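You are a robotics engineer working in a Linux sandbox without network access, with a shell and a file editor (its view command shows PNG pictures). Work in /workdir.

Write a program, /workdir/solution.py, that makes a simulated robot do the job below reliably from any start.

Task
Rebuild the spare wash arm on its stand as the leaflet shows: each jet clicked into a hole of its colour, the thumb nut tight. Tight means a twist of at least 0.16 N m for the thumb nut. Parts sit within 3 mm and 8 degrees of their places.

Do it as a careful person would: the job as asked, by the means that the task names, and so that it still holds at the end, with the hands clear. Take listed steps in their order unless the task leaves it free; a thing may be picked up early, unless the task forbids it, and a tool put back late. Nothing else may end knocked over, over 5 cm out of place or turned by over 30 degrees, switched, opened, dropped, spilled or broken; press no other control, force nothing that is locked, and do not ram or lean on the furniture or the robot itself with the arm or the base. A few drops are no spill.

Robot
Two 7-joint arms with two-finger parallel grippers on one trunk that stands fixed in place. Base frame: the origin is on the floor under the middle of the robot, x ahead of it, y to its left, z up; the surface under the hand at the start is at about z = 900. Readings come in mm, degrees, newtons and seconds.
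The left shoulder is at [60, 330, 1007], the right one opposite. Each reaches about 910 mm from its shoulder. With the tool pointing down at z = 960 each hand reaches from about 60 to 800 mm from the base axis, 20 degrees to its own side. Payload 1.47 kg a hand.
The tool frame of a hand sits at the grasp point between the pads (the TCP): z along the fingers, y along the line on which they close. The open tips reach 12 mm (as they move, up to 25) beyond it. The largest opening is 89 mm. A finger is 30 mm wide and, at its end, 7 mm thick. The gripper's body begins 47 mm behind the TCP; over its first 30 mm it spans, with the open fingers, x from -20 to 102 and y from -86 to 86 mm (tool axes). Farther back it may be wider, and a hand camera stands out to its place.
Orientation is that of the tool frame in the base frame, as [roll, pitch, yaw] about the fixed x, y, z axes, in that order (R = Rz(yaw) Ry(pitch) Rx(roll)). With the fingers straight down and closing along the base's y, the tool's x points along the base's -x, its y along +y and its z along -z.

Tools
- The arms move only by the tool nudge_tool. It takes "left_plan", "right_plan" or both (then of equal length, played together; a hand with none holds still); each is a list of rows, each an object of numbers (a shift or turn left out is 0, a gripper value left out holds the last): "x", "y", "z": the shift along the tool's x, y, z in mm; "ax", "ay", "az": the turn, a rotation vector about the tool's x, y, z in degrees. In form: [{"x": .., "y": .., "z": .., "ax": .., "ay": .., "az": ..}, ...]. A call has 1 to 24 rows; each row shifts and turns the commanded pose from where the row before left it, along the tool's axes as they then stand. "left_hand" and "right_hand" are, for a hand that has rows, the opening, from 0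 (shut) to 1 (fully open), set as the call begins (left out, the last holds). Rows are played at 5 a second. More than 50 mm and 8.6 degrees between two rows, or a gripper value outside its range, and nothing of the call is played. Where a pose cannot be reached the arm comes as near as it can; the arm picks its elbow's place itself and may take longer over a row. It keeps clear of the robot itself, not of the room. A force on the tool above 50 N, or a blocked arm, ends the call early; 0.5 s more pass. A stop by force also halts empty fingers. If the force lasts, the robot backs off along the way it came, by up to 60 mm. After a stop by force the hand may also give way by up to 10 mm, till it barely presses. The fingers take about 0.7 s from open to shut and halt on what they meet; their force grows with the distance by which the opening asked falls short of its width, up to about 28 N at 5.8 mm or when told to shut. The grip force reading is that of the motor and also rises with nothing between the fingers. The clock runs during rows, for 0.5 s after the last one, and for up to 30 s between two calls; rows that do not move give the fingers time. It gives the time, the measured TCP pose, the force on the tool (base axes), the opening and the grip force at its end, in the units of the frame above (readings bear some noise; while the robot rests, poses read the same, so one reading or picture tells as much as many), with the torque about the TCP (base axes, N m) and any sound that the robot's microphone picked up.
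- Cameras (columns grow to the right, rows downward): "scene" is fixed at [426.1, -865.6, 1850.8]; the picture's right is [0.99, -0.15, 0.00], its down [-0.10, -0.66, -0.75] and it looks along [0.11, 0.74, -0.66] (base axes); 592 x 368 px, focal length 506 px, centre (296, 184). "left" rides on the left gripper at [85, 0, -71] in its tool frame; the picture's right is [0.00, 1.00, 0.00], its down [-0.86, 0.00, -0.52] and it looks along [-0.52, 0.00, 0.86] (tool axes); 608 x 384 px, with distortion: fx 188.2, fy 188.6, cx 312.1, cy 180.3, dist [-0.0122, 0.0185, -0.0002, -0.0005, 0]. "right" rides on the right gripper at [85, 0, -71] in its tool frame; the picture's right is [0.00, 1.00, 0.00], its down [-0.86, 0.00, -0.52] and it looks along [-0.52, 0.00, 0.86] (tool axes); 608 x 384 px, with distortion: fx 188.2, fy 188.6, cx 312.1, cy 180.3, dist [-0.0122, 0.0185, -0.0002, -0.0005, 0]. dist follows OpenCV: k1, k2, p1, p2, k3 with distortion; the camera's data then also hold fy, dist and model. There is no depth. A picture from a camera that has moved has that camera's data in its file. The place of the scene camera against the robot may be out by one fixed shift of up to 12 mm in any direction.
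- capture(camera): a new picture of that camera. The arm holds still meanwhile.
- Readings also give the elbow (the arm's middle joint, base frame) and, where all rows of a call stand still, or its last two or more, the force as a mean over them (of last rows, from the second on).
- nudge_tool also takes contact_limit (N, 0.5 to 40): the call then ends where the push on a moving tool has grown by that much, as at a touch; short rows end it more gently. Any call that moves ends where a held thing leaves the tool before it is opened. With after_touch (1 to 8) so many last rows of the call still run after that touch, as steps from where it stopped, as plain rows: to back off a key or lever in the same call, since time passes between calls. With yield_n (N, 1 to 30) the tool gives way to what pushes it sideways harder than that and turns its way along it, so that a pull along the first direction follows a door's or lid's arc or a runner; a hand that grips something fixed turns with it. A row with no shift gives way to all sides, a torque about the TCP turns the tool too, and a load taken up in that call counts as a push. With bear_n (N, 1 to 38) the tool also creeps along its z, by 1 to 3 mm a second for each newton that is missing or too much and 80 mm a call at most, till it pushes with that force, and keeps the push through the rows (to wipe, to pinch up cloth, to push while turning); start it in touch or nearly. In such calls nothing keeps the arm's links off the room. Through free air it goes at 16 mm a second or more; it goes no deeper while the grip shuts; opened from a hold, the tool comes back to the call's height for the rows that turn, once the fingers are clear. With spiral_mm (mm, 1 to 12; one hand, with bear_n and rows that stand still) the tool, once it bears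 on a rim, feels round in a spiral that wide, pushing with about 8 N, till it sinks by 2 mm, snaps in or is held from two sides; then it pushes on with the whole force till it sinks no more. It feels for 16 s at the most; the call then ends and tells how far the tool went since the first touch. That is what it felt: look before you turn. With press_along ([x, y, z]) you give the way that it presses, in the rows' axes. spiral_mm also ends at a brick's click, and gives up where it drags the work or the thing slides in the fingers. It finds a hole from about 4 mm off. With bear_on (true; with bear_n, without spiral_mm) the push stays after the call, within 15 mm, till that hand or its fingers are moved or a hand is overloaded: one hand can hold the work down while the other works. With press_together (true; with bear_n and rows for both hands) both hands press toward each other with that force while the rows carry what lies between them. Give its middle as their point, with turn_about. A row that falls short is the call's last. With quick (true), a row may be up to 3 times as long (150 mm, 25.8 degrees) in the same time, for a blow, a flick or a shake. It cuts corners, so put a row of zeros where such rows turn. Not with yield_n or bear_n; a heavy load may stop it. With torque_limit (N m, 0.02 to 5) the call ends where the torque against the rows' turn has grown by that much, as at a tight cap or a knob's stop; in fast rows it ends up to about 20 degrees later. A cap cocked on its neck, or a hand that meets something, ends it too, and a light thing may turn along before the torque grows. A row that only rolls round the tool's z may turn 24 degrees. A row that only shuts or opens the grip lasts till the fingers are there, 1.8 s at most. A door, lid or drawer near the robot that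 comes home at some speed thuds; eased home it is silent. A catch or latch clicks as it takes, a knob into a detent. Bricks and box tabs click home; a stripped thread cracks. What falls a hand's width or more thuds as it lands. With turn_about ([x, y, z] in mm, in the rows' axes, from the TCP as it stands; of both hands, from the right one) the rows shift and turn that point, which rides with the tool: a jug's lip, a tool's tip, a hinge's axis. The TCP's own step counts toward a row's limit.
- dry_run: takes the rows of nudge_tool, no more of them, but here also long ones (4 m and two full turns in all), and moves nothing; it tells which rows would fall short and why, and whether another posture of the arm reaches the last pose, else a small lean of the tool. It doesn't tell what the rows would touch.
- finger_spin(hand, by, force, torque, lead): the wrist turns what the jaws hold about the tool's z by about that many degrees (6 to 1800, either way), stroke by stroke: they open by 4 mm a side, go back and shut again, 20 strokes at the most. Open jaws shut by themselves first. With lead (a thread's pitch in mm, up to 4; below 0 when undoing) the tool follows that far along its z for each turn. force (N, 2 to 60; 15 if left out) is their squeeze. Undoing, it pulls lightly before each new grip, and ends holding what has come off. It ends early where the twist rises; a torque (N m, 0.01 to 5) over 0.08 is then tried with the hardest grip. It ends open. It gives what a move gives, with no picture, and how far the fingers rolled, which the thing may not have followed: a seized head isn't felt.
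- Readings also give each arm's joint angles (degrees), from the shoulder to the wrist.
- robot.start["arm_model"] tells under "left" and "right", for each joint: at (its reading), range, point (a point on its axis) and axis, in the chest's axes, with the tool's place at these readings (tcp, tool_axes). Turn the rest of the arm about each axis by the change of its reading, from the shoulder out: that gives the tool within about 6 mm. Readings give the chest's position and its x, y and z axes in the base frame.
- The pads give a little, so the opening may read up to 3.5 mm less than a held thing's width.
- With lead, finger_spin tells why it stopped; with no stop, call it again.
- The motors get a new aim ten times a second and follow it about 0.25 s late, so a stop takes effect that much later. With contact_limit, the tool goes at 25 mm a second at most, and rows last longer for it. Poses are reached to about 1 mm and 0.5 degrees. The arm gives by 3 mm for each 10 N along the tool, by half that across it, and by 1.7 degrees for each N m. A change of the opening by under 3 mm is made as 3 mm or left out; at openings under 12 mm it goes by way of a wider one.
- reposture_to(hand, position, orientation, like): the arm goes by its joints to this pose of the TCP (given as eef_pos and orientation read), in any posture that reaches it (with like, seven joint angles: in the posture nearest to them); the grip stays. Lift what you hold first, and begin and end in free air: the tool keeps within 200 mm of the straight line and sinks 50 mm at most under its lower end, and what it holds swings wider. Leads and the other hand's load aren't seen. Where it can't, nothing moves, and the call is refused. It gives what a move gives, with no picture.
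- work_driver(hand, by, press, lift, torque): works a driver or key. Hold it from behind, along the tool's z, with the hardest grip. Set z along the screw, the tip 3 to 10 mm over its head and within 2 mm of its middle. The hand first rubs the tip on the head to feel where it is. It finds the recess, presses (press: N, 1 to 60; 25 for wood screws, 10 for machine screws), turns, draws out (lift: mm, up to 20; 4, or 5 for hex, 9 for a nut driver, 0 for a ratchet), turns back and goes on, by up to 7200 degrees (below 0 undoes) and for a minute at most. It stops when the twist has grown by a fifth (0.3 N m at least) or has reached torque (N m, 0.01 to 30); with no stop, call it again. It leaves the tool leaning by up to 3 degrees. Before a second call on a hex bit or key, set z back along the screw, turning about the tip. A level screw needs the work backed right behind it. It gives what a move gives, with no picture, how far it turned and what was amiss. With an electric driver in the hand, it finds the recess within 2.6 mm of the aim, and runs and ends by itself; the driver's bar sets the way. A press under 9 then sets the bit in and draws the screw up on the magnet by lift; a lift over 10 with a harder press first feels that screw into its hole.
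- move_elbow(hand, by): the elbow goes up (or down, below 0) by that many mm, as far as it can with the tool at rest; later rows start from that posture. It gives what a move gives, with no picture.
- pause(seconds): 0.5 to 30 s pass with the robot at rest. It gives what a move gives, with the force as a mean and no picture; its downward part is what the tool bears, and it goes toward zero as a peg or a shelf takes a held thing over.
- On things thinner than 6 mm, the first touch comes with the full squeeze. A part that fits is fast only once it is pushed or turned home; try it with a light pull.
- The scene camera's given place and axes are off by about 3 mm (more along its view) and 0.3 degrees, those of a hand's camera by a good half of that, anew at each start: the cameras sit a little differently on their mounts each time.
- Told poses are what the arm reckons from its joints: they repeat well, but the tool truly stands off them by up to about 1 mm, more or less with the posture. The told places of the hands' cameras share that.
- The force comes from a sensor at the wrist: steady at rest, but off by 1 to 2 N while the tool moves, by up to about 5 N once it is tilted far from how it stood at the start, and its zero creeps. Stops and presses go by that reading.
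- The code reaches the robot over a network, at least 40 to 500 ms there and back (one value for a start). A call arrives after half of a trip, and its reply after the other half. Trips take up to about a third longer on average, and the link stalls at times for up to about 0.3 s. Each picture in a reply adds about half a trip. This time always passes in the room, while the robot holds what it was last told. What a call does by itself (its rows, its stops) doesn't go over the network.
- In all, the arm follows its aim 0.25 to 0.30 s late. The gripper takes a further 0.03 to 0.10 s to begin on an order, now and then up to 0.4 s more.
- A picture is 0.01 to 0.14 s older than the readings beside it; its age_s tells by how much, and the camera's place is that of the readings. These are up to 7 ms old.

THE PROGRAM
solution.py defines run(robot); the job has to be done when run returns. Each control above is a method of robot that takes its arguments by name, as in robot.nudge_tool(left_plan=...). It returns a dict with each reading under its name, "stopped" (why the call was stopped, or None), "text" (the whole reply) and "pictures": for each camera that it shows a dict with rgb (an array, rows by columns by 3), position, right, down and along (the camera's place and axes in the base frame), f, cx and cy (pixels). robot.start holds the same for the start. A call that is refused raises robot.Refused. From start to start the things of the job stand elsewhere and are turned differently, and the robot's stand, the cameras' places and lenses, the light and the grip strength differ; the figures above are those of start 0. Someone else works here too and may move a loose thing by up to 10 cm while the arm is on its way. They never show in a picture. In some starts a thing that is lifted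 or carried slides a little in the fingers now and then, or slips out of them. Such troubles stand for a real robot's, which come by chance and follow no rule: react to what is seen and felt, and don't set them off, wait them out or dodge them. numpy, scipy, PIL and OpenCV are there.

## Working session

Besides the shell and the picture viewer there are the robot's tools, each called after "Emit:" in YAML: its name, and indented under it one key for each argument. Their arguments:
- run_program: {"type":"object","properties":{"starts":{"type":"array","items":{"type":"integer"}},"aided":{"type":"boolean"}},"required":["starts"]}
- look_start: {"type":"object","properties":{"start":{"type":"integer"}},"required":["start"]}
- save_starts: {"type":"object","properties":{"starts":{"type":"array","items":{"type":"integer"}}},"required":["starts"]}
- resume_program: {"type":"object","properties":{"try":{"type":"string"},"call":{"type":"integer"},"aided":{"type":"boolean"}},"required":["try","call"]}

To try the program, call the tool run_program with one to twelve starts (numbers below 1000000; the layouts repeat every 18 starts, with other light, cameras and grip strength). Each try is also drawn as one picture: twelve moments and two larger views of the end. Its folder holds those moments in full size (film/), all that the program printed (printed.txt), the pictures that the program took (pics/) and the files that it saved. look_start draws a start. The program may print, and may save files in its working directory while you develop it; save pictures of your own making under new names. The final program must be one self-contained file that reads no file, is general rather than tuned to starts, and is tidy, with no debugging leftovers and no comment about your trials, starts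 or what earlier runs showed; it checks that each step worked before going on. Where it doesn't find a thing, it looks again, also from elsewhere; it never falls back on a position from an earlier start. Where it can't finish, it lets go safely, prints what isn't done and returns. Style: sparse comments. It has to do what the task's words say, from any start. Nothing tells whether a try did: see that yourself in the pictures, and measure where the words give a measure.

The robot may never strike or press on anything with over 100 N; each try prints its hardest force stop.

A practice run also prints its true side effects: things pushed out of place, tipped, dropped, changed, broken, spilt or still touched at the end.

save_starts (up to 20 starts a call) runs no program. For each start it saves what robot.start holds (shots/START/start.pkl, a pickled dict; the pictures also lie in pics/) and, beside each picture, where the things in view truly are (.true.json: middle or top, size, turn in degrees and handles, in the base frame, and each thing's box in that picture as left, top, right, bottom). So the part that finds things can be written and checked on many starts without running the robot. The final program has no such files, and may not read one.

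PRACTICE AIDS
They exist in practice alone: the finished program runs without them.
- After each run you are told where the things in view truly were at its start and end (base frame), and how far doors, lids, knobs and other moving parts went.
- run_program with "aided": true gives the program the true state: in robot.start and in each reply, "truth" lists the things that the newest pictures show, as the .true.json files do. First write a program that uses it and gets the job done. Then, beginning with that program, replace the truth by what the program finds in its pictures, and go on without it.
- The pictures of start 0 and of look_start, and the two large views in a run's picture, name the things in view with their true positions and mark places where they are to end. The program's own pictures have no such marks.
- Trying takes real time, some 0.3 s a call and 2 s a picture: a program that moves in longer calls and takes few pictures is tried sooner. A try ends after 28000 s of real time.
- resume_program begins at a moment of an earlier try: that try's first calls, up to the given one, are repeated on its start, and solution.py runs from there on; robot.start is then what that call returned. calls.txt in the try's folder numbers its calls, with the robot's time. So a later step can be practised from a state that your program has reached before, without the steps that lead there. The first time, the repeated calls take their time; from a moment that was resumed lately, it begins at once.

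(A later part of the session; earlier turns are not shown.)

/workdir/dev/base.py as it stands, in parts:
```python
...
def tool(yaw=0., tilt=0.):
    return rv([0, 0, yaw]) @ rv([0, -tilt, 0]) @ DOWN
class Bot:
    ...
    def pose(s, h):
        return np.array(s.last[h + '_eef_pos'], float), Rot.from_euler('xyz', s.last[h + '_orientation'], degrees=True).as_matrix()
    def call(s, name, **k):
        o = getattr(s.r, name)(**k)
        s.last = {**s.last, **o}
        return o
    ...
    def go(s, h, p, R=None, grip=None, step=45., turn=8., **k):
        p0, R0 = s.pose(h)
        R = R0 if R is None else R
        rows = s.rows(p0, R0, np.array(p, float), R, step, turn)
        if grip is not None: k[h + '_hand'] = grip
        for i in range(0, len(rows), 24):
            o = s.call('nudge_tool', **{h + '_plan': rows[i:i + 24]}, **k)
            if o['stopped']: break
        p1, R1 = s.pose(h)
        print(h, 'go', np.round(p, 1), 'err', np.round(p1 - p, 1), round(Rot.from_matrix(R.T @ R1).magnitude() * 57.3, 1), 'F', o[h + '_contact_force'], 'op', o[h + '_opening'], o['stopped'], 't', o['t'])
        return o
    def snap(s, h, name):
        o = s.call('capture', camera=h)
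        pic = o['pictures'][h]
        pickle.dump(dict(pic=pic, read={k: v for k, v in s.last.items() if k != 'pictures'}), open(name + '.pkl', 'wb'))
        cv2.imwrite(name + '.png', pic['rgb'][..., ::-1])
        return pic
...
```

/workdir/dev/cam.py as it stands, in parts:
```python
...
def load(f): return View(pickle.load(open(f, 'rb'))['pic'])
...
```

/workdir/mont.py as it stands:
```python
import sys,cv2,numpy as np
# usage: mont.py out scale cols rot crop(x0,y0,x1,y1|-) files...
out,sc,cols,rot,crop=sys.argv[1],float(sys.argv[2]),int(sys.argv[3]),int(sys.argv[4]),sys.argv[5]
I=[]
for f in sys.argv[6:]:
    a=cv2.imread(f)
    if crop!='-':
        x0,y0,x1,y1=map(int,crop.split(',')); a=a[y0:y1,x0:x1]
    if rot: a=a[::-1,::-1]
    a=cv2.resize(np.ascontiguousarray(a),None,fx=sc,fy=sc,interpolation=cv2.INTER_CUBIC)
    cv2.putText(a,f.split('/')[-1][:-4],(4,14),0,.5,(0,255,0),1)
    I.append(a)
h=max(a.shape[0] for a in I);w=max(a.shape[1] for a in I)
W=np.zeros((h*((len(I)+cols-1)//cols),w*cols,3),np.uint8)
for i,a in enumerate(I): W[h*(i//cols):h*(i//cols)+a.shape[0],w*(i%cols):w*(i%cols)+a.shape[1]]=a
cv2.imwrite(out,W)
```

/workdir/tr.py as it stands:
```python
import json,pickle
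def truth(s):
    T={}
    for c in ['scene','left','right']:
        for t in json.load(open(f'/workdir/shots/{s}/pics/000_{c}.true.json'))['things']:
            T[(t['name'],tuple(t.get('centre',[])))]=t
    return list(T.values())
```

View /workdir/v/a.png

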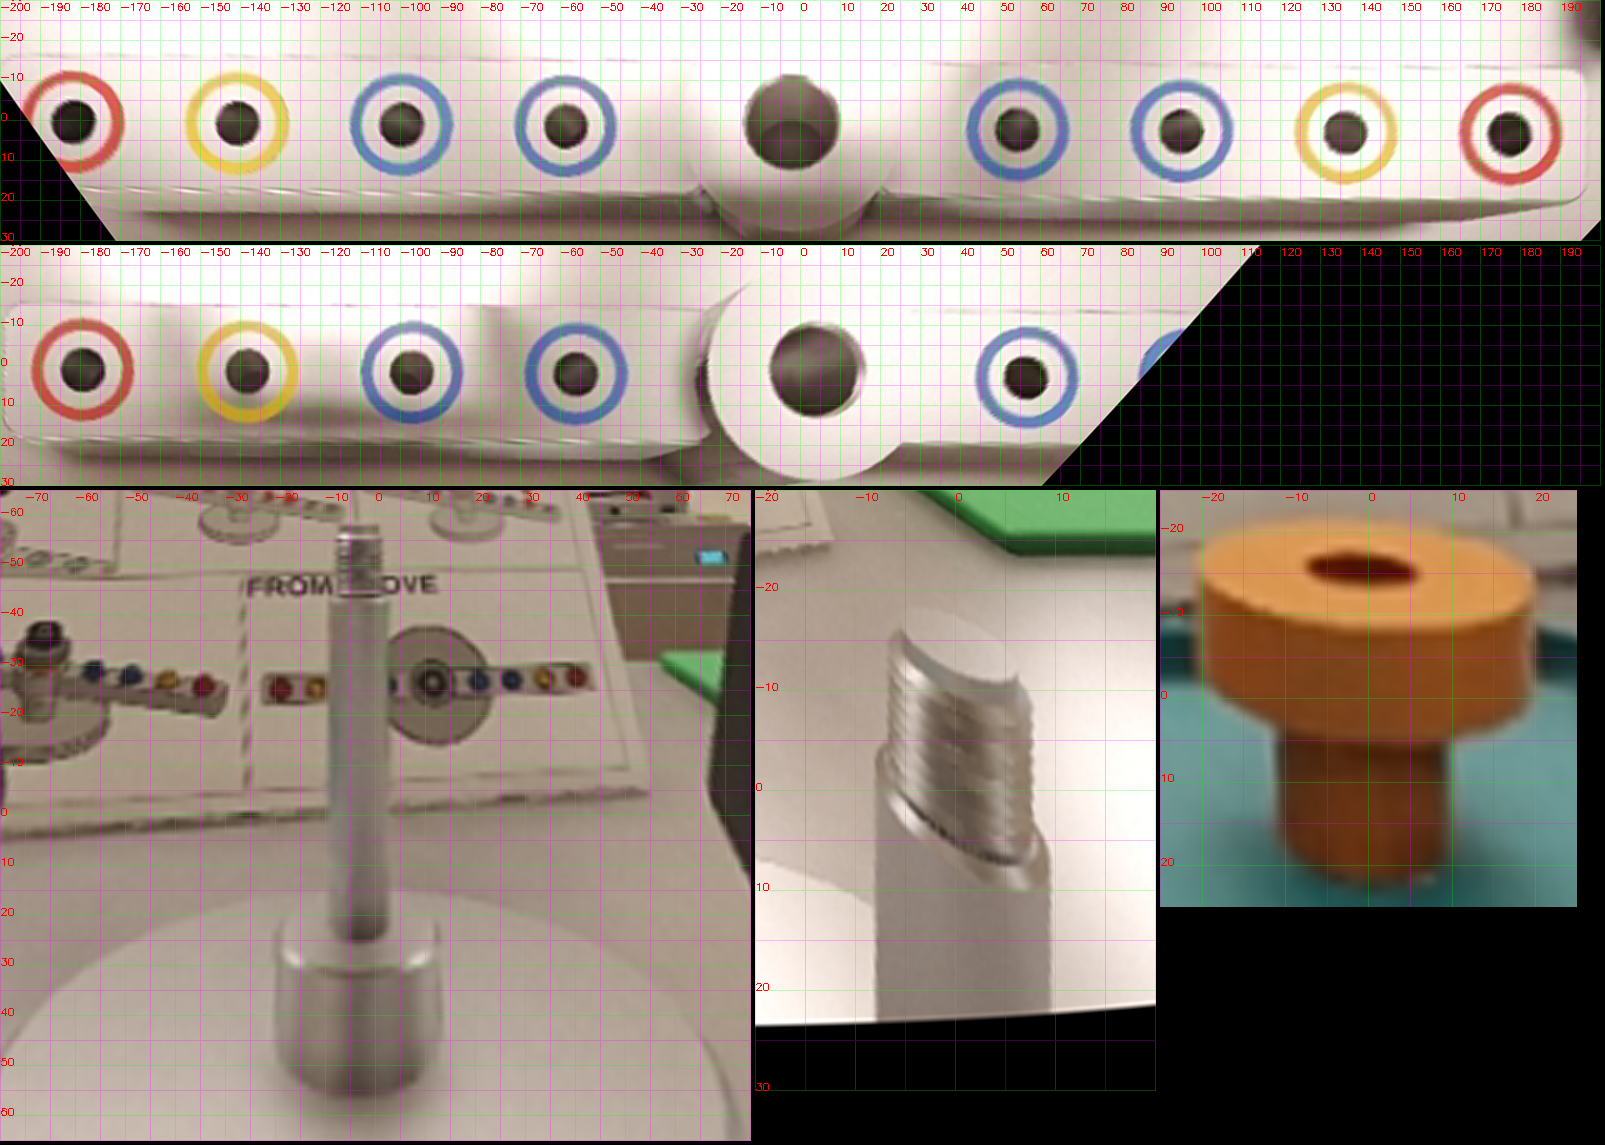

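View /workdir/v/b.png

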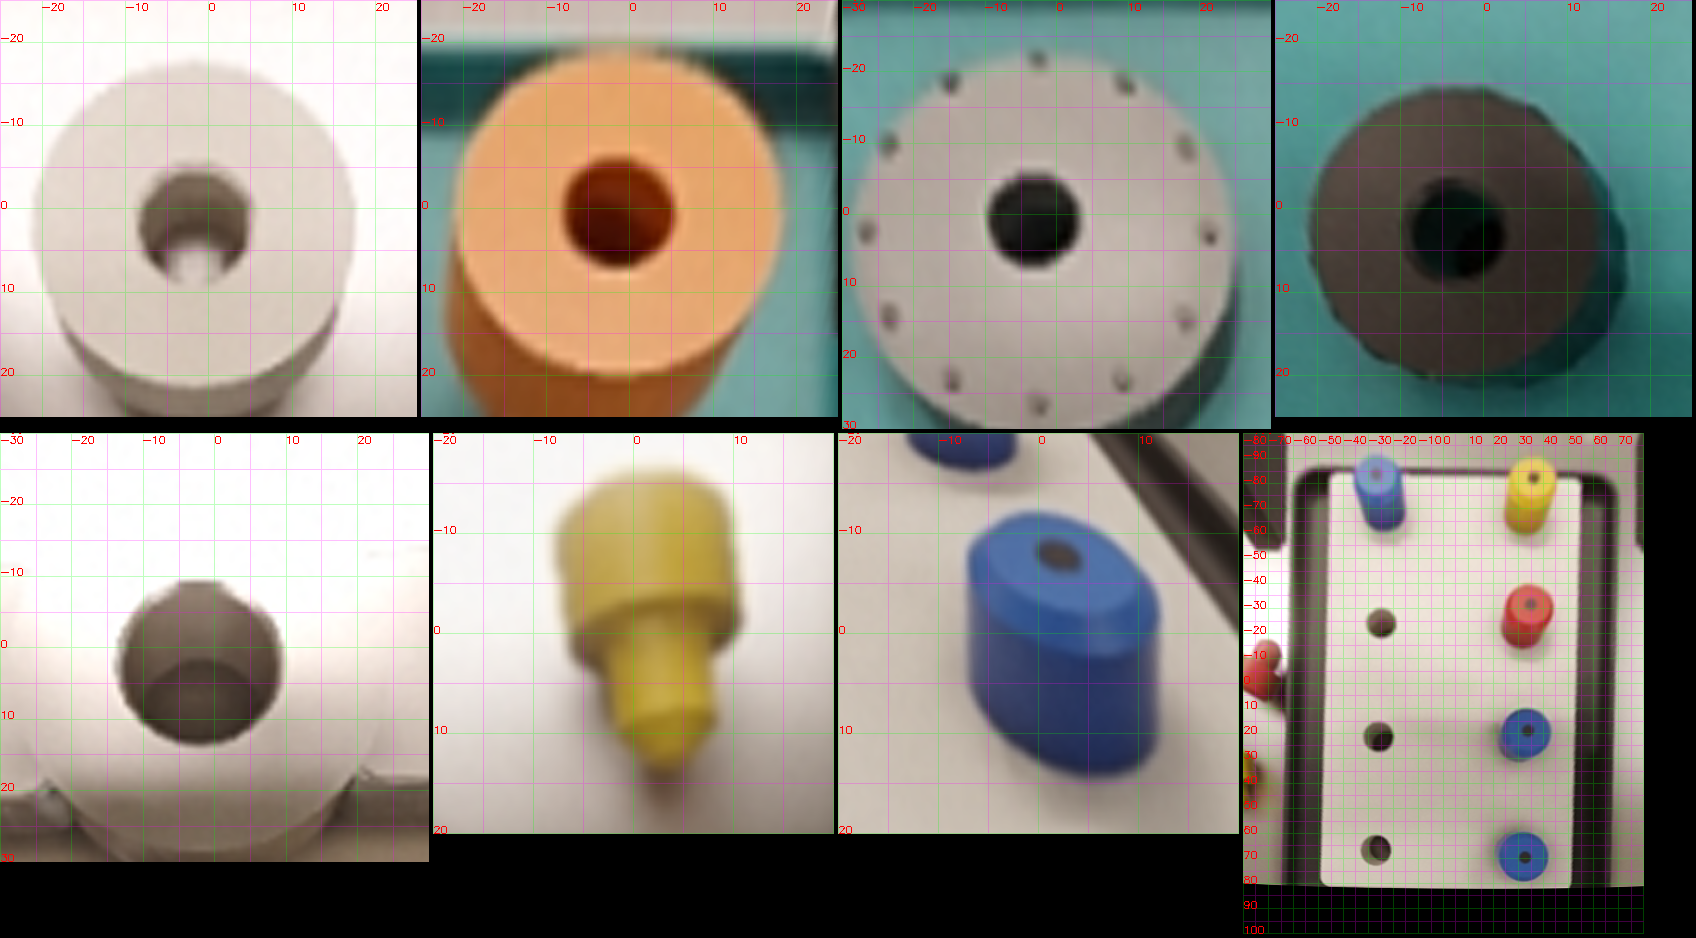

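```bash
cd /workdir; python3 -c "
from tr import *
import numpy as np
from scipy.spatial.transform import Rotation as Rot
S={}
for s in range(18):
    for t in truth(s):
        if 'size' in t: S.setdefault(t['name'],set()).add(tuple(t['size']))
    d=pickle.load(open(f'shots/{s}/start.pkl','rb'))
    o=''
    for h in ['left','right']:
        p=d['pictures'][h]; R=Rot.from_euler('xyz',d[h+'_orientation'],degrees=True).as_matrix()
        o+=f\" {np.round(R.T@(p['position']-d[h+'_eef_pos']),1)} {np.round(R.T@p['along'],2)} f{p['f']} c{p['cx']},{p['cy']} {p['rgb'].shape[:2]} k{p['dist'][:2]}\"
    print(s,o[:len(o)//2+2], d['pictures']['right']['f'], 'scene',d['pictures']['scene']['position'],d['pictures']['scene']['f'],d['left_opening'])
print(S)
"; python3 mont.py v/a.png 0.8 4 1 - $(for s in 1 2 3 4 5 7 11 14 16 17 9 12; do echo shots/$s/pics/000_right.png; done)
```

```text
0  [ 86.   -0.9 -71.8] [-0.52 -0.    0.86] f188.2 c312.1,180.3 (384, 608) k[-0.0122  0.0185] [ 188.2 scene [ 426.1 -865.6 1850.8] 505.5 88.8
1  [ 86.3  -0.6 -71.7] [-0.52 -0.    0.86] f188.2 c312.1,180.3 (384, 608) k[-0.0122  0.0185] [ 188.2 scene [ 379.5   28.2 1955.4] 495.9 88.8
2  [ 86.2  -0.4 -71.8] [-0.52 -0.    0.86] f188.2 c312.1,180.3 (384, 608) k[-0.0122  0.0185] [ 188.2 scene [ 378.6 -273.5 1896.1] 343.9 88.7
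3  [ 86.2  -0.5 -72.1] [-0.52 -0.    0.86] f188.2 c312.1,180.3 (384, 608) k[-0.0122  0.0185] [ 188.2 scene [ 468.8  769.  1529.3] 427.6 88.8
4  [ 86.   -0.5 -72. ] [-0.52  0.    0.86] f188.2 c312.1,180.3 (384, 608) k[-0.0122  0.0185] [ 188.2 scene [ 302.8  -25.2 1913. ] 505.5 88.8
5  [ 86.2  -0.8 -71.8] [-0.52  0.    0.86] f188.2 c312.1,180.3 (384, 608) k[-0.0122  0.0185] [ 188.2 scene [ 325.7  696.9 1567.3] 405.7 88.8
6  [ 86.1  -0.2 -71.9] [-0.52  0.    0.86] f188.2 c312.1,180.3 (384, 608) k[-0.0122  0.0185] [ 188.2 scene [ 251.7 -128.  2250. ] 505.5 88.8
7  [ 86.5  -0.8 -71.7] [-0.52 -0.    0.86] f188.2 c312.1,180.3 (384, 608) k[-0.0122  0.0185] [ 188.2 scene [ 250.5  146.9 2023.7] 505.5 88.8
8  [ 86.4  -0.6 -71.8] [-0.52  0.    0.86] f188.2 c312.1,180.3 (384, 608) k[-0.0122  0.0185] [ 188.2 scene [ 306.3  209.7 1887.1] 487.6 88.7
9  [ 86.6  -0.7 -71.9] [-0.52  0.    0.86] f188.2 c312.1,180.3 (384, 608) k[-0.0122  0.0185] [ 188.2 scene [ 472.8 -891.1 1773.7] 505.5 88.7
10  [ 86.2  -0.5 -71.9] [-0.52  0.    0.86] f188.2 c312.1,180.3 (384, 608) k[-0.0122  0.0185] [ 188.2 scene [ 240.2  413.  2217.4] 505.5 88.8
11  [ 86.2  -0.4 -71.9] [-0.52 -0.    0.86] f188.2 c312.1,180.3 (384, 608) k[-0.0122  0.0185] [ 188.2 scene [ 373.7   31.8 1952. ] 505.5 88.7
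12  [ 86.2  -0.5 -71.8] [-0.52 -0.    0.86] f188.2 c312.1,180.3 (384, 608) k[-0.0122  0.0185] [ 188.2 scene [ 377.6 -115.4 1936.8] 356.4 88.9
13  [ 86.1  -0.7 -71.9] [-0.52  0.    0.86] f188.2 c312.1,180.3 (384, 608) k[-0.0122  0.0185] [ 188.2 scene [ 312.7  -45.4 1932. ] 505.5 88.9
14  [ 86.5  -0.6 -72. ] [-0.52 -0.    0.86] f188.2 c312.1,180.3 (384, 608) k[-0.0122  0.0185] [ 188.2 scene [ 181.2 -950.3 1669.9] 505.5 88.9
15  [ 86.2  -0.7 -71.7] [-0.52  0.    0.86] f188.2 c312.1,180.3 (384, 608) k[-0.0122  0.0185] [ 188.2 scene [ 310.4 -378.5 1734. ] 403.3 88.8
16  [ 86.1  -0.6 -72.1] [-0.52 -0.    0.86] f188.2 c312.1,180.3 (384, 608) k[-0.0122  0.0185] [ 188.2 scene [ 372.3 -149.7 1884.9] 346.6 88.8
17  [ 86.3  -0.4 -71.9] [-0.52  0.    0.86] f188.2 c312.1,180.3 (384, 608) k[-0.0122  0.0185] [ 188.2 scene [ 158.1 -212.6 2182.5] 505.5 88.8
{'spindle stand': {(138.0, 139.0, 119.0)}, 'bearing ring': {(38.0, 38.0, 12.0)}, 'spare wash arm': {(390.0, 52.0, 26.0)}, 'hub bush': {(38.0, 38.0, 32.0)}, 'rinse rose': {(54.0, 54.0, 14.0)}, 'thumb nut': {(34.0, 34.0, 18.0)}, 'spray jet': {(18.0, 18.0, 25.0)}, 'jet tray': {(140.0, 190.0, 20.0)}, 'hub parts tray': {(170.0, 190.0, 22.0)}}
```

View /workdir/v/a.png

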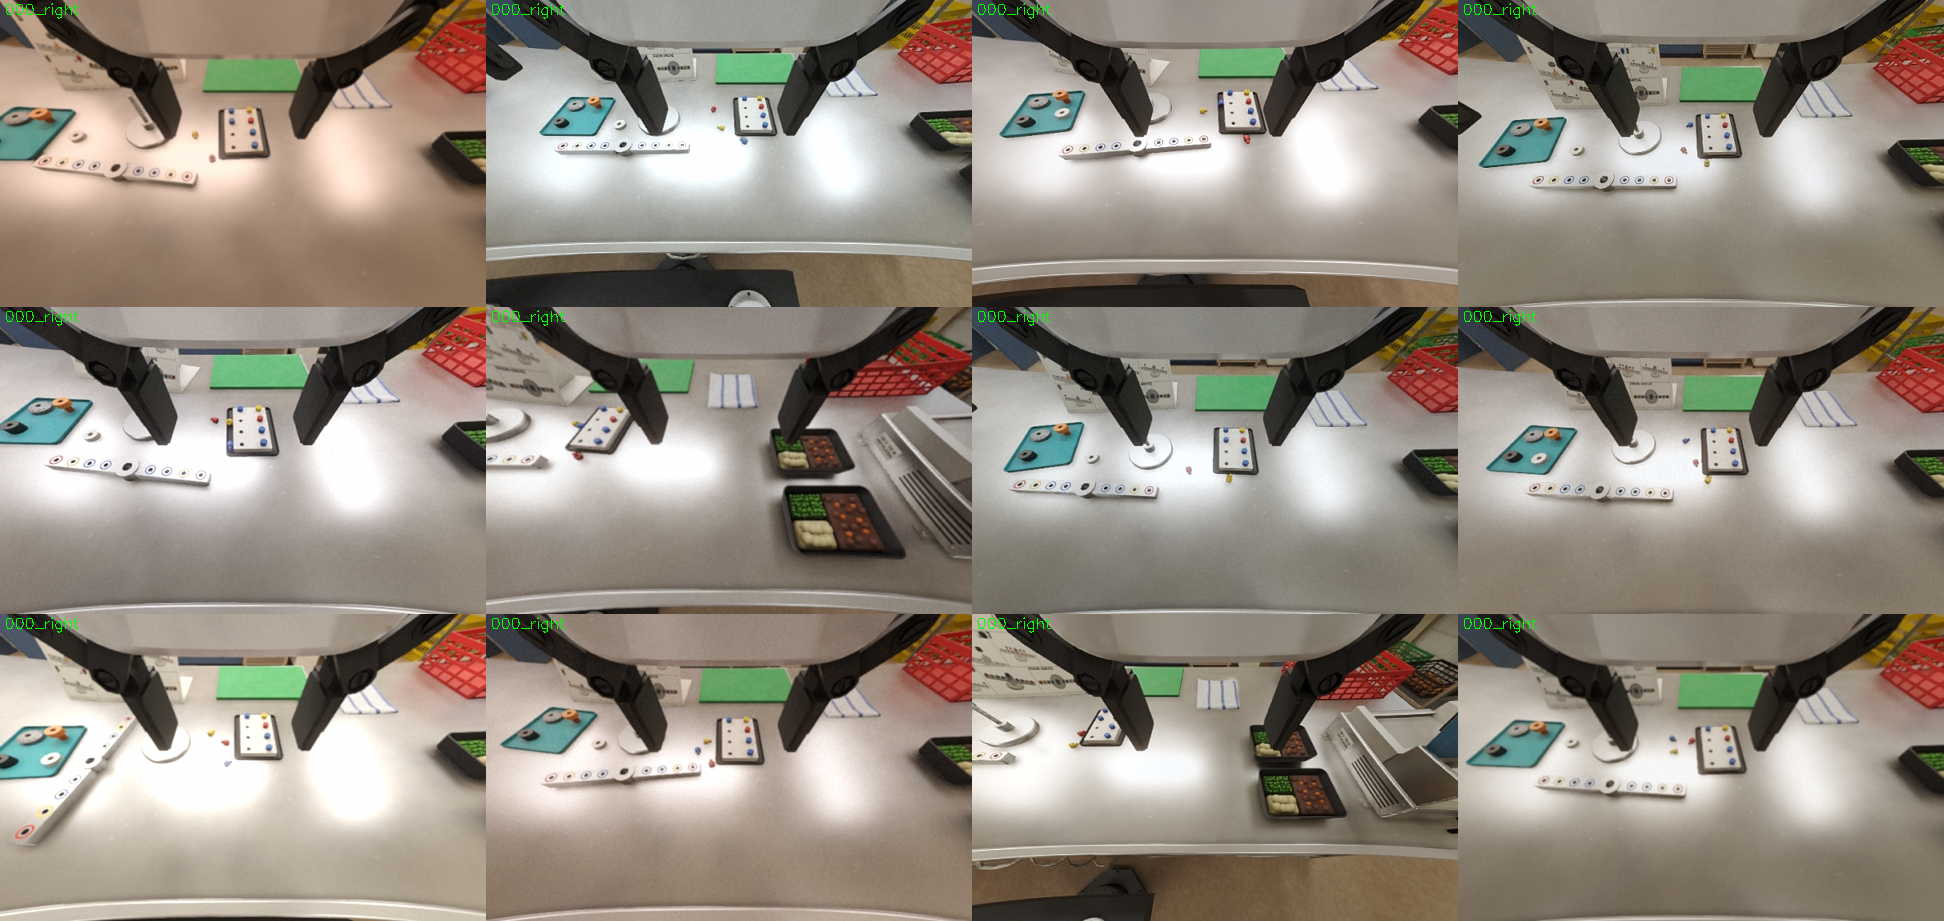

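```bash
cd /workdir/dev; cat > e2.py <<'E'
def run(robot):
    b = Bot(robot); h = 'left'
    for p, R in [([400, 250, 1000], tool(0)), ([380, 300, 960], tool(40, 20)), ([380, 300, 950], tool(0, 0))]:
        for i in range(4): b.go(h, p, R)
    for d in [(.3, 0, 0), (.3, 0, 0), (.3, 0, 0), (-.3, 0, 0), (-.3, 0, 0), (0, .5, 0), (0, .5, 0), (0, -.5, 0), (0, 0, 0), (0, 0, 0)]:
        p0 = b.pose(h)[0]
        o = b.call('nudge_tool', left_plan=[dict(x=d[0], y=d[1])])
        print(d, np.round(b.pose(h)[0] - p0, 2), b.last['left_orientation'])
    for g in [1.0, .8, .6, .45, .3, .2, .1, 0.]:
        o = b.call('nudge_tool', left_plan=[{}] * 3, left_hand=g)
        b.go(h, [380, 300, 932], tool(0))
        o = b.go(h, [380, 300, 905], tool(0), step=2, contact_limit=3)
        print('TIP', g, o['left_opening'], o['left_eef_pos'], o['left_contact_force'], o['left_grasp_force'])
        o = b.call('pause', seconds=.5); print(o['left_eef_pos'], o['left_contact_force'])
        b.go(h, [380, 300, 940], tool(0))
    print(o['text'])
E
cat base.py e2.py > ../solution.py
```

```text
(no output)
```

Emit:
run_program:
  starts: [0]

```text
start 0: the program ran to its end; ended at 67 s after 62 calls; force stops 0; side effects: none; picture: runs/003_start0/film.png
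truly, at the start (base frame, mm): spindle stand middle [640.0, 106.0, 959.0], turned -87.0 degrees; bearing ring middle [589.0, 250.0, 906.0], turned 27.0 degrees; spare wash arm middle [495.0, 82.0, 913.0], turned -87.0 degrees; hub bush middle [675.0, 350.0, 920.0], turned -90.0 degrees; rinse rose middle [675.0, 428.0, 911.0], turned -90.0 degrees; thumb nut middle [585.0, 430.0, 913.0], turned -90.0 degrees; spray jet middle [607.0, -246.0, 920.0], turned -91.0 degrees; spray jet middle [585.0, -89.0, 909.0], turned -143.0 degrees; spray jet middle [593.0, -124.0, 909.0], turned 97.0 degrees; spray jet middle [652.0, -247.0, 920.0], turned -91.0 degrees; spray jet middle [699.0, -192.0, 920.0], turned -91.0 degrees; spray jet middle [562.0, -245.0, 920.0], turned -91.0 degrees; spray jet middle [697.0, -248.0, 920.0], turned -91.0 degrees; spray jet middle [642.0, -136.0, 909.0], turned -28.0 degrees; jet tray middle [631.0, -218.0, 910.0], turned -91.0 degrees
truly, at the end (base frame, mm): spindle stand middle [640.0, 106.0, 959.0], turned -87.0 degrees; bearing ring middle [589.0, 250.0, 906.0], turned 27.0 degrees; spare wash arm middle [495.0, 82.0, 913.0], turned -87.0 degrees; hub bush middle [675.0, 350.0, 920.0], turned -90.0 degrees; rinse rose middle [675.0, 428.0, 911.0], turned -90.0 degrees; thumb nut middle [585.0, 430.0, 913.0], turned -90.0 degrees; spray jet middle [607.0, -246.0, 920.0], turned -91.0 degrees; spray jet middle [585.0, -89.0, 909.0], turned -143.0 degrees; spray jet middle [593.0, -124.0, 909.0], turned 97.0 degrees; spray jet middle [652.0, -247.0, 920.0], turned -91.0 degrees; spray jet middle [699.0, -192.0, 920.0], turned -91.0 degrees; spray jet middle [562.0, -245.0, 920.0], turned -91.0 degrees; spray jet middle [697.0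, -248.0, 920.0], turned -91.0 degrees; spray jet middle [642.0, -136.0, 909.0], turned -28.0 degrees; hub parts tray middle [630.0, 390.0, 911.0], turned -90.0 degrees; jet tray middle [631.0, -218.0, 910.0], turned -91.0 degrees
t t 48.4
TIP 0.3 26.8 [379.6, 300.3, 924.6] [-0.2, -0.1, 0.4] 0.2
[379.6, 300.3, 924.6] [-0.1, -0.1, 0.3]
left go [380 300 940] err [-0.3 -0.8  0.8] 0.4 F [-0.1, 0.0, 0.0] op 26.8 None t 50.2
left go [380 300 932] err [ 0.4 -0.6  0.4] 0.1 F [0.3, 0.0, -0.1] op 18.0 None t 52.3
left go [380 300 905] err [ 0.4 -0.6 19.6] 0.1 F [-0.2, -0.1, 0.3] op 18.0 stopped in row 6 (left hand): the force on the tool changed by as much as was asked; the commanded pose now lies on the row's line, as far along as the tool got t 54.0
TIP 0.2 18.0 [380.4, 299.4, 924.6] [-0.2, -0.1, 0.3] 0.0
[380.4, 299.4, 924.6] [0.0, -0.1, 0.1]
left go [380 300 940] err [-0.4  0.3  0.4] 0.1 F [-0.2, -0.1, -0.1] op 18.0 None t 55.8
left go [380 300 932] err [0.1 0.5 0.1] 0.1 F [-0.2, -0.2, 0.2] op 8.0 None t 58.0
left go [380 300 905] err [ 0.1 -0.3 19.5] 0.1 F [-0.2, 0.0, 0.4] op 8.0 stopped in row 6 (left hand): the force on the tool changed by as much as was asked; the commanded pose now lies on the row's line, as far along as the tool got t 59.7
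TIP 0.1 8.0 [380.1, 299.7, 924.5] [-0.2, 0.0, 0.4] 0.0
[380.1, 299.7, 924.5] [-0.1, -0.2, 0.1]
left go [380 300 940] err [ 0.1 -0.3  0.6] 0.5 F [-0.3, -0.2, -0.1] op 8.0 None t 61.5
left go [380 300 932] err [-0.3 -0.1  0. ] 0.1 F [0.3, 0.2, 0.1] op 0.0 None t 63.6
left go [380 300 905] err [ 0.  -0.3 18.9] 0.1 F [-0.1, -0.3, 0.4] op 0.0 stopped in row 6 (left hand): the force on the tool changed by as much as was asked; the commanded pose now lies on the row's line, as far along as the tool got t 65.4
TIP 0.0 0.0 [380.0, 299.7, 923.9] [-0.1, -0.3, 0.4] 22.4
[380.0, 299.7, 923.9] [-0.1, -0.3, 0.2]
left go [380 300 940] err [-0.4  0.8  0. ] 0.2 F [0.1, -0.1, -0.3] op 0.0 None t 67.2
t: 66.5
left_eef_pos: [380.0, 299.7, 923.9]
left_orientation: [-179.9, 0.1, 179.9]
left_contact_force: [-0.1, -0.3, 0.2]
left_mean force: [-0.13, -0.3, 0.33]
left_ft_torque: [0.04, -0.01, 0.01]
left_opening: 0.0
left_grasp_force: 22.4
left_joint angles: [46.1, -33.7, -37.8, 148.7, -22.9, 60.9, -155.4]
left_elbow: [-5.9, 444.9, 1273.9]
right_eef_pos: [341.8, -190.8, 1200.2]
right_orientation: [-180.0, 0.0, -179.9]
right_contact_force: [0.2, -0.4, -0.1]
right_mean force: [0.13, -0.37, -0.08]
right_ft_torque: [0.06, 0.04, 0.0]
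right_opening: 88.8
right_grasp_force: 0.0
right_joint angles: [66.7, -29.5, -25.1, 101.8, -12.5, 105.0, -138.8]
right_elbow: [40.1, -433.1, 1285.0]
chest position: [-0.2, -0.0, 1006.8]
chest axes: [[1.0, 0.0, 0.0], [0.0, 1.0, 0.0], [0.0, 0.0, 1.0]]
```

```bash
cd /workdir; cut -c1-220 $(ls -d runs/* | tail -1)/printed.txt | head -62
```

```text
left go [ 400  250 1000] err [ 0.1  0.  -0.5] 0.2 F [0.0, -0.1, 0.0] op 88.8 None t 1.8
left go [ 400  250 1000] err [ 0.2 -0.3  0. ] 0.1 F [0.1, -0.1, 0.0] op 88.8 None t 2.5
left go [ 400  250 1000] err [ 0.3 -0.3  0. ] 0.1 F [0.1, 0.0, 0.0] op 88.8 None t 3.3
left go [ 400  250 1000] err [-0.4  0.4 -0.1] 0.4 F [0.5, 0.0, -0.3] op 88.8 None t 4.0
left go [380 300 960] err [-0.1  0.1  0.3] 0.1 F [0.0, -0.1, 0.1] op 88.8 None t 5.9
left go [380 300 960] err [ 0.  -0.2  0.6] 0.2 F [0.1, 0.0, 0.1] op 88.8 None t 6.7
left go [380 300 960] err [ 0.1  0.  -0.5] 0.3 F [-0.1, 0.0, 0.1] op 88.8 None t 7.4
left go [380 300 960] err [ 0.  -0.2  0.3] 0.3 F [0.2, 0.1, 0.2] op 88.8 None t 8.2
left go [380 300 950] err [ 0.4  0.3 -0.4] 0.5 F [0.2, 0.0, 0.4] op 88.8 None t 9.9
left go [380 300 950] err [ 0.  -0.1  0.6] 0.3 F [0.2, 0.1, 0.3] op 88.8 None t 10.7
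left go [380 300 950] err [-0.2  0.4  0. ] 0.5 F [-0.1, -0.1, -0.1] op 88.8 None t 11.5
left go [380 300 950] err [-0.2  0.1  0.1] 0.3 F [0.0, -0.1, 0.0] op 88.8 None t 12.2
(0.3, 0, 0) [ 0.   0.1 -0.1] [179.8, -0.1, 179.8]
(0.3, 0, 0) [0.  0.  0.1] [179.8, -0.1, 179.8]
(0.3, 0, 0) [-1.3 -0.9 -0.2] [179.8, -0.1, 179.8]
(-0.3, 0, 0) [0. 0. 0.] [179.8, -0.1, 179.8]
(-0.3, 0, 0) [ 1.2 -0.2  0.2] [179.8, -0.1, 179.8]
(0, 0.5, 0) [ 0.1  1.2 -0.1] [179.8, -0.1, 179.8]
(0, 0.5, 0) [ 0.  -0.1  0.1] [179.8, -0.1, 179.8]
(0, -0.5, 0) [ 0.   0.  -0.1] [179.8, -0.1, 179.8]
(0, 0, 0) [0. 0. 0.] [179.8, -0.1, 179.8]
(0, 0, 0) [0. 0. 0.] [179.8, -0.1, 179.8]
left go [380 300 932] err [-0.2  0.  -0.5] 0.4 F [0.0, 0.0, 0.0] op 88.8 None t 21.8
left go [380 300 905] err [-0.7 -0.4  7. ] 0.2 F [-0.3, 0.1, 0.5] op 88.8 stopped in row 12 (left hand): the force on the tool changed by as much as was asked; the commanded pose now lies on the row's line, as far along 
TIP 1.0 88.8 [379.3, 299.6, 912.0] [-0.3, 0.1, 0.5] 0.1
[379.4, 299.5, 912.1] [-0.1, -0.1, 0.1]
left go [380 300 940] err [0.  0.  0.3] 0.4 F [0.1, -0.1, -0.2] op 88.8 None t 26.7
left go [380 300 932] err [ 0.3  0.1 -0.9] 0.3 F [0.0, 0.0, -0.1] op 70.8 None t 28.8
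left go [380 300 905] err [-0.1  0.4 12.9] 0.1 F [-0.2, 0.2, 0.7] op 70.8 stopped in row 9 (left hand): the force on the tool changed by as much as was asked; the commanded pose now lies on the row's line, as far along a
TIP 0.8 70.8 [379.9, 300.4, 917.9] [-0.2, 0.2, 0.7] 0.2
[379.9, 300.3, 917.9] [-0.2, 0.2, 0.5]
left go [380 300 940] err [0.3 0.2 0.4] 0.4 F [0.0, 0.0, -0.1] op 70.8 None t 33.0
left go [380 300 932] err [-0.4  0.1 -0.5] 0.1 F [-0.2, 0.0, 0.2] op 52.8 None t 35.1
left go [380 300 905] err [-0.2  0.3 16.9] 0.2 F [-0.2, 0.2, 0.5] op 52.8 stopped in row 7 (left hand): the force on the tool changed by as much as was asked; the commanded pose now lies on the row's line, as far along a
TIP 0.6 52.8 [379.8, 300.3, 921.9] [-0.2, 0.2, 0.5] 0.1
[379.9, 300.2, 922.0] [-0.1, 0.1, 0.2]
left go [380 300 940] err [ 0.2 -0.5  0.1] 0.4 F [0.1, -0.3, -0.1] op 52.8 None t 38.9
left go [380 300 932] err [ 0.3  0.7 -0.1] 0.2 F [-0.1, 0.1, 0.1] op 40.0 None t 41.0
left go [380 300 905] err [-0.3  0.  18.7] 0.1 F [-0.2, -0.2, 0.5] op 40.0 stopped in row 7 (left hand): the force on the tool changed by as much as was asked; the commanded pose now lies on the row's line, as far along 
TIP 0.45 40.0 [379.7, 300.0, 923.7] [-0.2, -0.2, 0.5] 0.0
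[379.7, 300.0, 923.7] [-0.3, -0.1, 0.2]
left go [380 300 940] err [ 0.3 -0.4 -0.2] 0.4 F [0.0, 0.0, -0.3] op 40.0 None t 44.6
left go [380 300 932] err [-0.1  0.9  0.4] 0.1 F [0.1, 0.1, 0.0] op 26.8 None t 46.7
left go [380 300 905] err [-0.4  0.3 19.6] 0.2 F [-0.2, -0.1, 0.4] op 26.8 stopped in row 6 (left hand): the force on the tool changed by as much as was asked; the commanded pose now lies on the row's line, as far along 
TIP 0.3 26.8 [379.6, 300.3, 924.6] [-0.2, -0.1, 0.4] 0.2
[379.6, 300.3, 924.6] [-0.1, -0.1, 0.3]
left go [380 300 940] err [-0.3 -0.8  0.8] 0.4 F [-0.1, 0.0, 0.0] op 26.8 None t 50.2
left go [380 300 932] err [ 0.4 -0.6  0.4] 0.1 F [0.3, 0.0, -0.1] op 18.0 None t 52.3
left go [380 300 905] err [ 0.4 -0.6 19.6] 0.1 F [-0.2, -0.1, 0.3] op 18.0 stopped in row 6 (left hand): the force on the tool changed by as much as was asked; the commanded pose now lies on the row's line, as far along 
TIP 0.2 18.0 [380.4, 299.4, 924.6] [-0.2, -0.1, 0.3] 0.0
[380.4, 299.4, 924.6] [0.0, -0.1, 0.1]
left go [380 300 940] err [-0.4  0.3  0.4] 0.1 F [-0.2, -0.1, -0.1] op 18.0 None t 55.8
left go [380 300 932] err [0.1 0.5 0.1] 0.1 F [-0.2, -0.2, 0.2] op 8.0 None t 58.0
left go [380 300 905] err [ 0.1 -0.3 19.5] 0.1 F [-0.2, 0.0, 0.4] op 8.0 stopped in row 6 (left hand): the force on the tool changed by as much as was asked; the commanded pose now lies on the row's line, as far along as
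TIP 0.1 8.0 [380.1, 299.7, 924.5] [-0.2, 0.0, 0.4] 0.0
[380.1, 299.7, 924.5] [-0.1, -0.2, 0.1]
left go [380 300 940] err [ 0.1 -0.3  0.6] 0.5 F [-0.3, -0.2, -0.1] op 8.0 None t 61.5
left go [380 300 932] err [-0.3 -0.1  0. ] 0.1 F [0.3, 0.2, 0.1] op 0.0 None t 63.6
left go [380 300 905] err [ 0.  -0.3 18.9] 0.1 F [-0.1, -0.3, 0.4] op 0.0 stopped in row 6 (left hand): the force on the tool changed by as much as was asked; the commanded pose now lies on the row's line, as far along a
TIP 0.0 0.0 [380.0, 299.7, 923.9] [-0.1, -0.3, 0.4] 22.4
[380.0, 299.7, 923.9] [-0.1, -0.3, 0.2]
left go [380 300 940] err [-0.4  0.8  0. ] 0.2 F [0.1, -0.1, -0.3] op 0.0 None t 67.2
```

```bash
cd /workdir/dev; cat >> base.py <<'E'
def reach(op): return float(np.interp(op, [0, 8, 18, 27, 40, 53, 71, 89], [24.2, 24.5, 24.6, 24.6, 23.7, 21.9, 17.9, 12.0]))
def exact(b, h, p, R, tol=.35):
    for i in range(6):
        b.go(h, p, R)
        if np.linalg.norm((b.pose(h)[0] - p)[:2]) < tol: break
def grip(b, h, mm, n=4):
    o = b.call('nudge_tool', **{h + '_plan': [{}] * n, h + '_hand': mm / 89})
    print('grip', mm, o[h + '_opening'], o[h + '_grasp_force'], o[h + '_contact_force'], o[h + '_eef_pos'], o['stopped'], extra(o))
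    return o
def extra(o): return [l for l in o['text'].split('\n') if not l.startswith(('left_', 'right_', 'chest', 't:', 'left joints', 'right joints', 'stopped'))]
def show(b, h, *names):
    b.call('capture', camera=h)
    for t in b.last['truth']:
        if any(n in t['name'] for n in names): print('   TRUE', t['name'], t['centre'], t['yaw'], t['tilt'], t['foot_top_z'])
E
sed -i "s/o\['stopped'\], 't', o\['t'\])/(o['stopped'] or '')[:70], 't', o['t'], extra(o) or '')/" base.py
cat > e3.py <<'E'
def run(robot):
    b = Bot(robot); h = 'left'
    T = {t['name']: t for t in robot.start['truth']}
    S = np.array(T['spindle stand']['centre'][:2])
    for name, dia, foot, tip, end in [('bearing ring', 38, 900, 901.5, 950), ('spare wash arm', 52, 900, 910, 940), ('hub bush', 38, 904, 924, 950), ('rinse rose', 54, 904, 905.5, 980), ('thumb nut', 34, 904, 908, 1000)]:
        print('=====', name)
        c = T[name]['centre'][:2]
        R = tool(T[name]['yaw']) if 'arm' in name else tool(0)
        if 'arm' in name: R = tool(T[name]['yaw'])
        z = tip + reach(dia)
        b.go(h, [*c, 1075], R, grip=(dia + 16) / 89)
        exact(b, h, [*c, z + 30], R)
        b.go(h, [*c, z], R, step=5, contact_limit=5)
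        grip(b, h, 0)
        off = b.pose(h)[0][2] - foot
        b.go(h, [*c, 1035 + off], R)
        o = b.call('pause', seconds=.6); print('weight', o['left_mean force'])
        b.snap(h, 'held_' + name.split()[-1])
        b.go(h, [*S, 1035 + off], R)
        exact(b, h, [*S, 1024 + off], R)
        b.snap(h, 'over_' + name.split()[-1])
        b.go(h, [*S, end + off], R, step=4, contact_limit=5)
        print('foot at', b.pose(h)[0][2] - off)
        if b.pose(h)[0][2] - off > end + 12 and 'nut' not in name:
            o = b.call('nudge_tool', left_plan=[{}] * 3, bear_n=10, spiral_mm=4); print(o['stopped'], extra(o), o['left_eef_pos'])
            b.go(h, [*b.pose(h)[0][:2], end + off], R, step=4, contact_limit=5)
            print('foot at', b.pose(h)[0][2] - off)
        if 'nut' in name:
            for i in range(3):
                o = b.call('finger_spin', hand=h, by=1800, lead=1.5, torque=.25); print(o['stopped'], extra(o), o['left_eef_pos'], o['left_orientation'], o['left_opening'], o['t'])
                show(b, h, 'nut', 'stand', 'arm')
                if 'twist' in o['text']: break
        grip(b, h, dia + 14)
        b.go(h, [*b.pose(h)[0][:2], 1075])
        show(b, h, name, 'stand', 'arm')
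        b.snap(h, 'after_' + name.split()[-1])
E
cat base.py e3.py > ../solution.py
```

```text
(no output)
```

Emit:
run_program:
  starts: [0]
  aided: true

```text
start 0: the program ran to its end; ended at 161 s after 121 calls; force stops 0; side effects: none; picture: runs/004_start0/film.png
truly, at the start (base frame, mm): spindle stand middle [640.0, 106.0, 959.0], turned -87.0 degrees; bearing ring middle [589.0, 250.0, 906.0], turned 27.0 degrees; spare wash arm middle [495.0, 82.0, 913.0], turned -87.0 degrees; hub bush middle [675.0, 350.0, 920.0], turned -90.0 degrees; rinse rose middle [675.0, 428.0, 911.0], turned -90.0 degrees; thumb nut middle [585.0, 430.0, 913.0], turned -90.0 degrees; spray jet middle [607.0, -246.0, 920.0], turned -91.0 degrees; spray jet middle [585.0, -89.0, 909.0], turned -143.0 degrees; spray jet middle [593.0, -124.0, 909.0], turned 97.0 degrees; spray jet middle [652.0, -247.0, 920.0], turned -91.0 degrees; spray jet middle [699.0, -192.0, 920.0], turned -91.0 degrees; spray jet middle [562.0, -245.0, 920.0], turned -91.0 degrees; spray jet middle [697.0, -248.0, 920.0], turned -91.0 degrees; spray jet middle [642.0, -136.0, 909.0], turned -28.0 degrees; jet tray middle [631.0, -218.0, 910.0], turned -91.0 degrees
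truly, at the end (base frame, mm): spindle stand middle [640.0, 106.0, 959.0], turned -87.0 degrees; bearing ring middle [640.0, 107.0, 946.0], turned 25.0 degrees; spare wash arm middle [495.0, 82.0, 913.0], turned -87.0 degrees; hub bush middle [640.0, 106.0, 968.0], turned -90.0 degrees; rinse rose middle [674.0, 436.0, 911.0], turned -90.0 degrees; thumb nut middle [585.0, 430.0, 913.0], turned -90.0 degrees; spray jet middle [607.0, -246.0, 920.0], turned -91.0 degrees; spray jet middle [585.0, -89.0, 909.0], turned -143.0 degrees; spray jet middle [593.0, -124.0, 909.0], turned 97.0 degrees; spray jet middle [652.0, -247.0, 920.0], turned -91.0 degrees; spray jet middle [699.0, -192.0, 920.0], turned -91.0 degrees; spray jet middle [562.0, -245.0, 920.0], turned -91.0 degrees; spray jet middle [697.0, -248.0, 920.0], turned -91.0 degrees; spray jet middle [642.0, -136.0, 909.0], turned -28.0 degrees; wash arm leaflet middle [883.0, 220.0, 1033.0], turned -79.0 degrees; hub parts tray middle [630.0, 390.0, 911.0], turned -90.0 degrees
ps so far: 8']
left go [ 640.   106.  1106.6] err [ 0.4  0.1 -0.8] 0.2 F [0.0, 0.0, 0.0] op 0.0  t 149.0 ['hardest press of base, trunk or arm so far: 56 N', 'stops so far: 8']
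left go [ 640.   106.  1106.6] err [0.3 0.  0. ] 0.2 F [0.1, 0.1, 0.0] op 0.0  t 149.7 ['hardest press of base, trunk or arm so far: 56 N', 'stops so far: 8']
left go [ 640.   106.  1082.6] err [ 0.  -0.2  0.7] 0.2 F [-0.1, 0.1, 0.1] op 0.0  t 151.8 ['hardest press of base, trunk or arm so far: 56 N', 'stops so far: 8']
foot at 1000.6999999999999
the jaws are shut, and hold nothing ['hardest press of base, trunk or arm so far: 56 N', 'stops so far: 8', 'fingers rolled: 0.0', 'strokes: 0'] [640.2, 106.1, 1082.9] [180.0, 0.1, -179.8] 0.0 153.8
   TRUE spindle stand [640.0, 106.0, 959.0] -87.0 0 [900.0, 1019.0]
   TRUE spare wash arm [495.0, 82.0, 913.0] -87.0 0 [900.0, 926.0]
   TRUE thumb nut [585.0, 430.0, 913.0] -90.0 0 [904.0, 922.0]
   TRUE wash arm leaflet [883.0, 220.0, 1033.0] -79.0 0 [900.0, 1165.0]
the jaws are shut, and hold nothing ['hardest press of base, trunk or arm so far: 56 N', 'stops so far: 8', 'fingers rolled: 0.0', 'strokes: 0'] [640.2, 106.1, 1082.9] [180.0, 0.1, -179.8] 0.0 155.9
   TRUE spindle stand [640.0, 106.0, 959.0] -87.0 0 [900.0, 1019.0]
   TRUE spare wash arm [495.0, 82.0, 913.0] -87.0 0 [900.0, 926.0]
   TRUE thumb nut [585.0, 430.0, 913.0] -90.0 0 [904.0, 922.0]
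   TRUE wash arm leaflet [883.0, 220.0, 1033.0] -79.0 0 [900.0, 1165.0]
the jaws are shut, and hold nothing ['hardest press of base, trunk or arm so far: 56 N', 'stops so far: 8', 'fingers rolled: 0.0', 'strokes: 0'] [640.2, 106.1, 1082.9] [180.0, 0.1, -179.8] 0.0 158.1
   TRUE spindle stand [640.0, 106.0, 959.0] -87.0 0 [900.0, 1019.0]
   TRUE spare wash arm [495.0, 82.0, 913.0] -87.0 0 [900.0, 926.0]
   TRUE thumb nut [585.0, 430.0, 913.0] -90.0 0 [904.0, 922.0]
   TRUE wash arm leaflet [883.0, 220.0, 1033.0] -79.0 0 [900.0, 1165.0]
grip 48 47.5 0.1 [0.0, 0.0, -0.1] [640.2, 106.1, 1082.9] None ['hardest press of base, trunk or arm so far: 56 N', 'stops so far: 8']
left go [ 640.2  106.1 1075. ] err [-0.3  0.4  0.5] 0.0 F [0.0, 0.3, 0.0] op 47.5  t 160.8 ['hardest press of base, trunk or arm so far: 56 N', 'stops so far: 8']
   TRUE spindle stand [640.0, 106.0, 959.0] -87.0 0 [900.0, 1019.0]
   TRUE spare wash arm [495.0, 82.0, 913.0] -87.0 0 [900.0, 926.0]
   TRUE thumb nut [585.0, 430.0, 913.0] -90.0 0 [904.0, 922.0]
   TRUE wash arm leaflet [883.0, 220.0, 1033.0] -79.0 0 [900.0, 1165.0]
```

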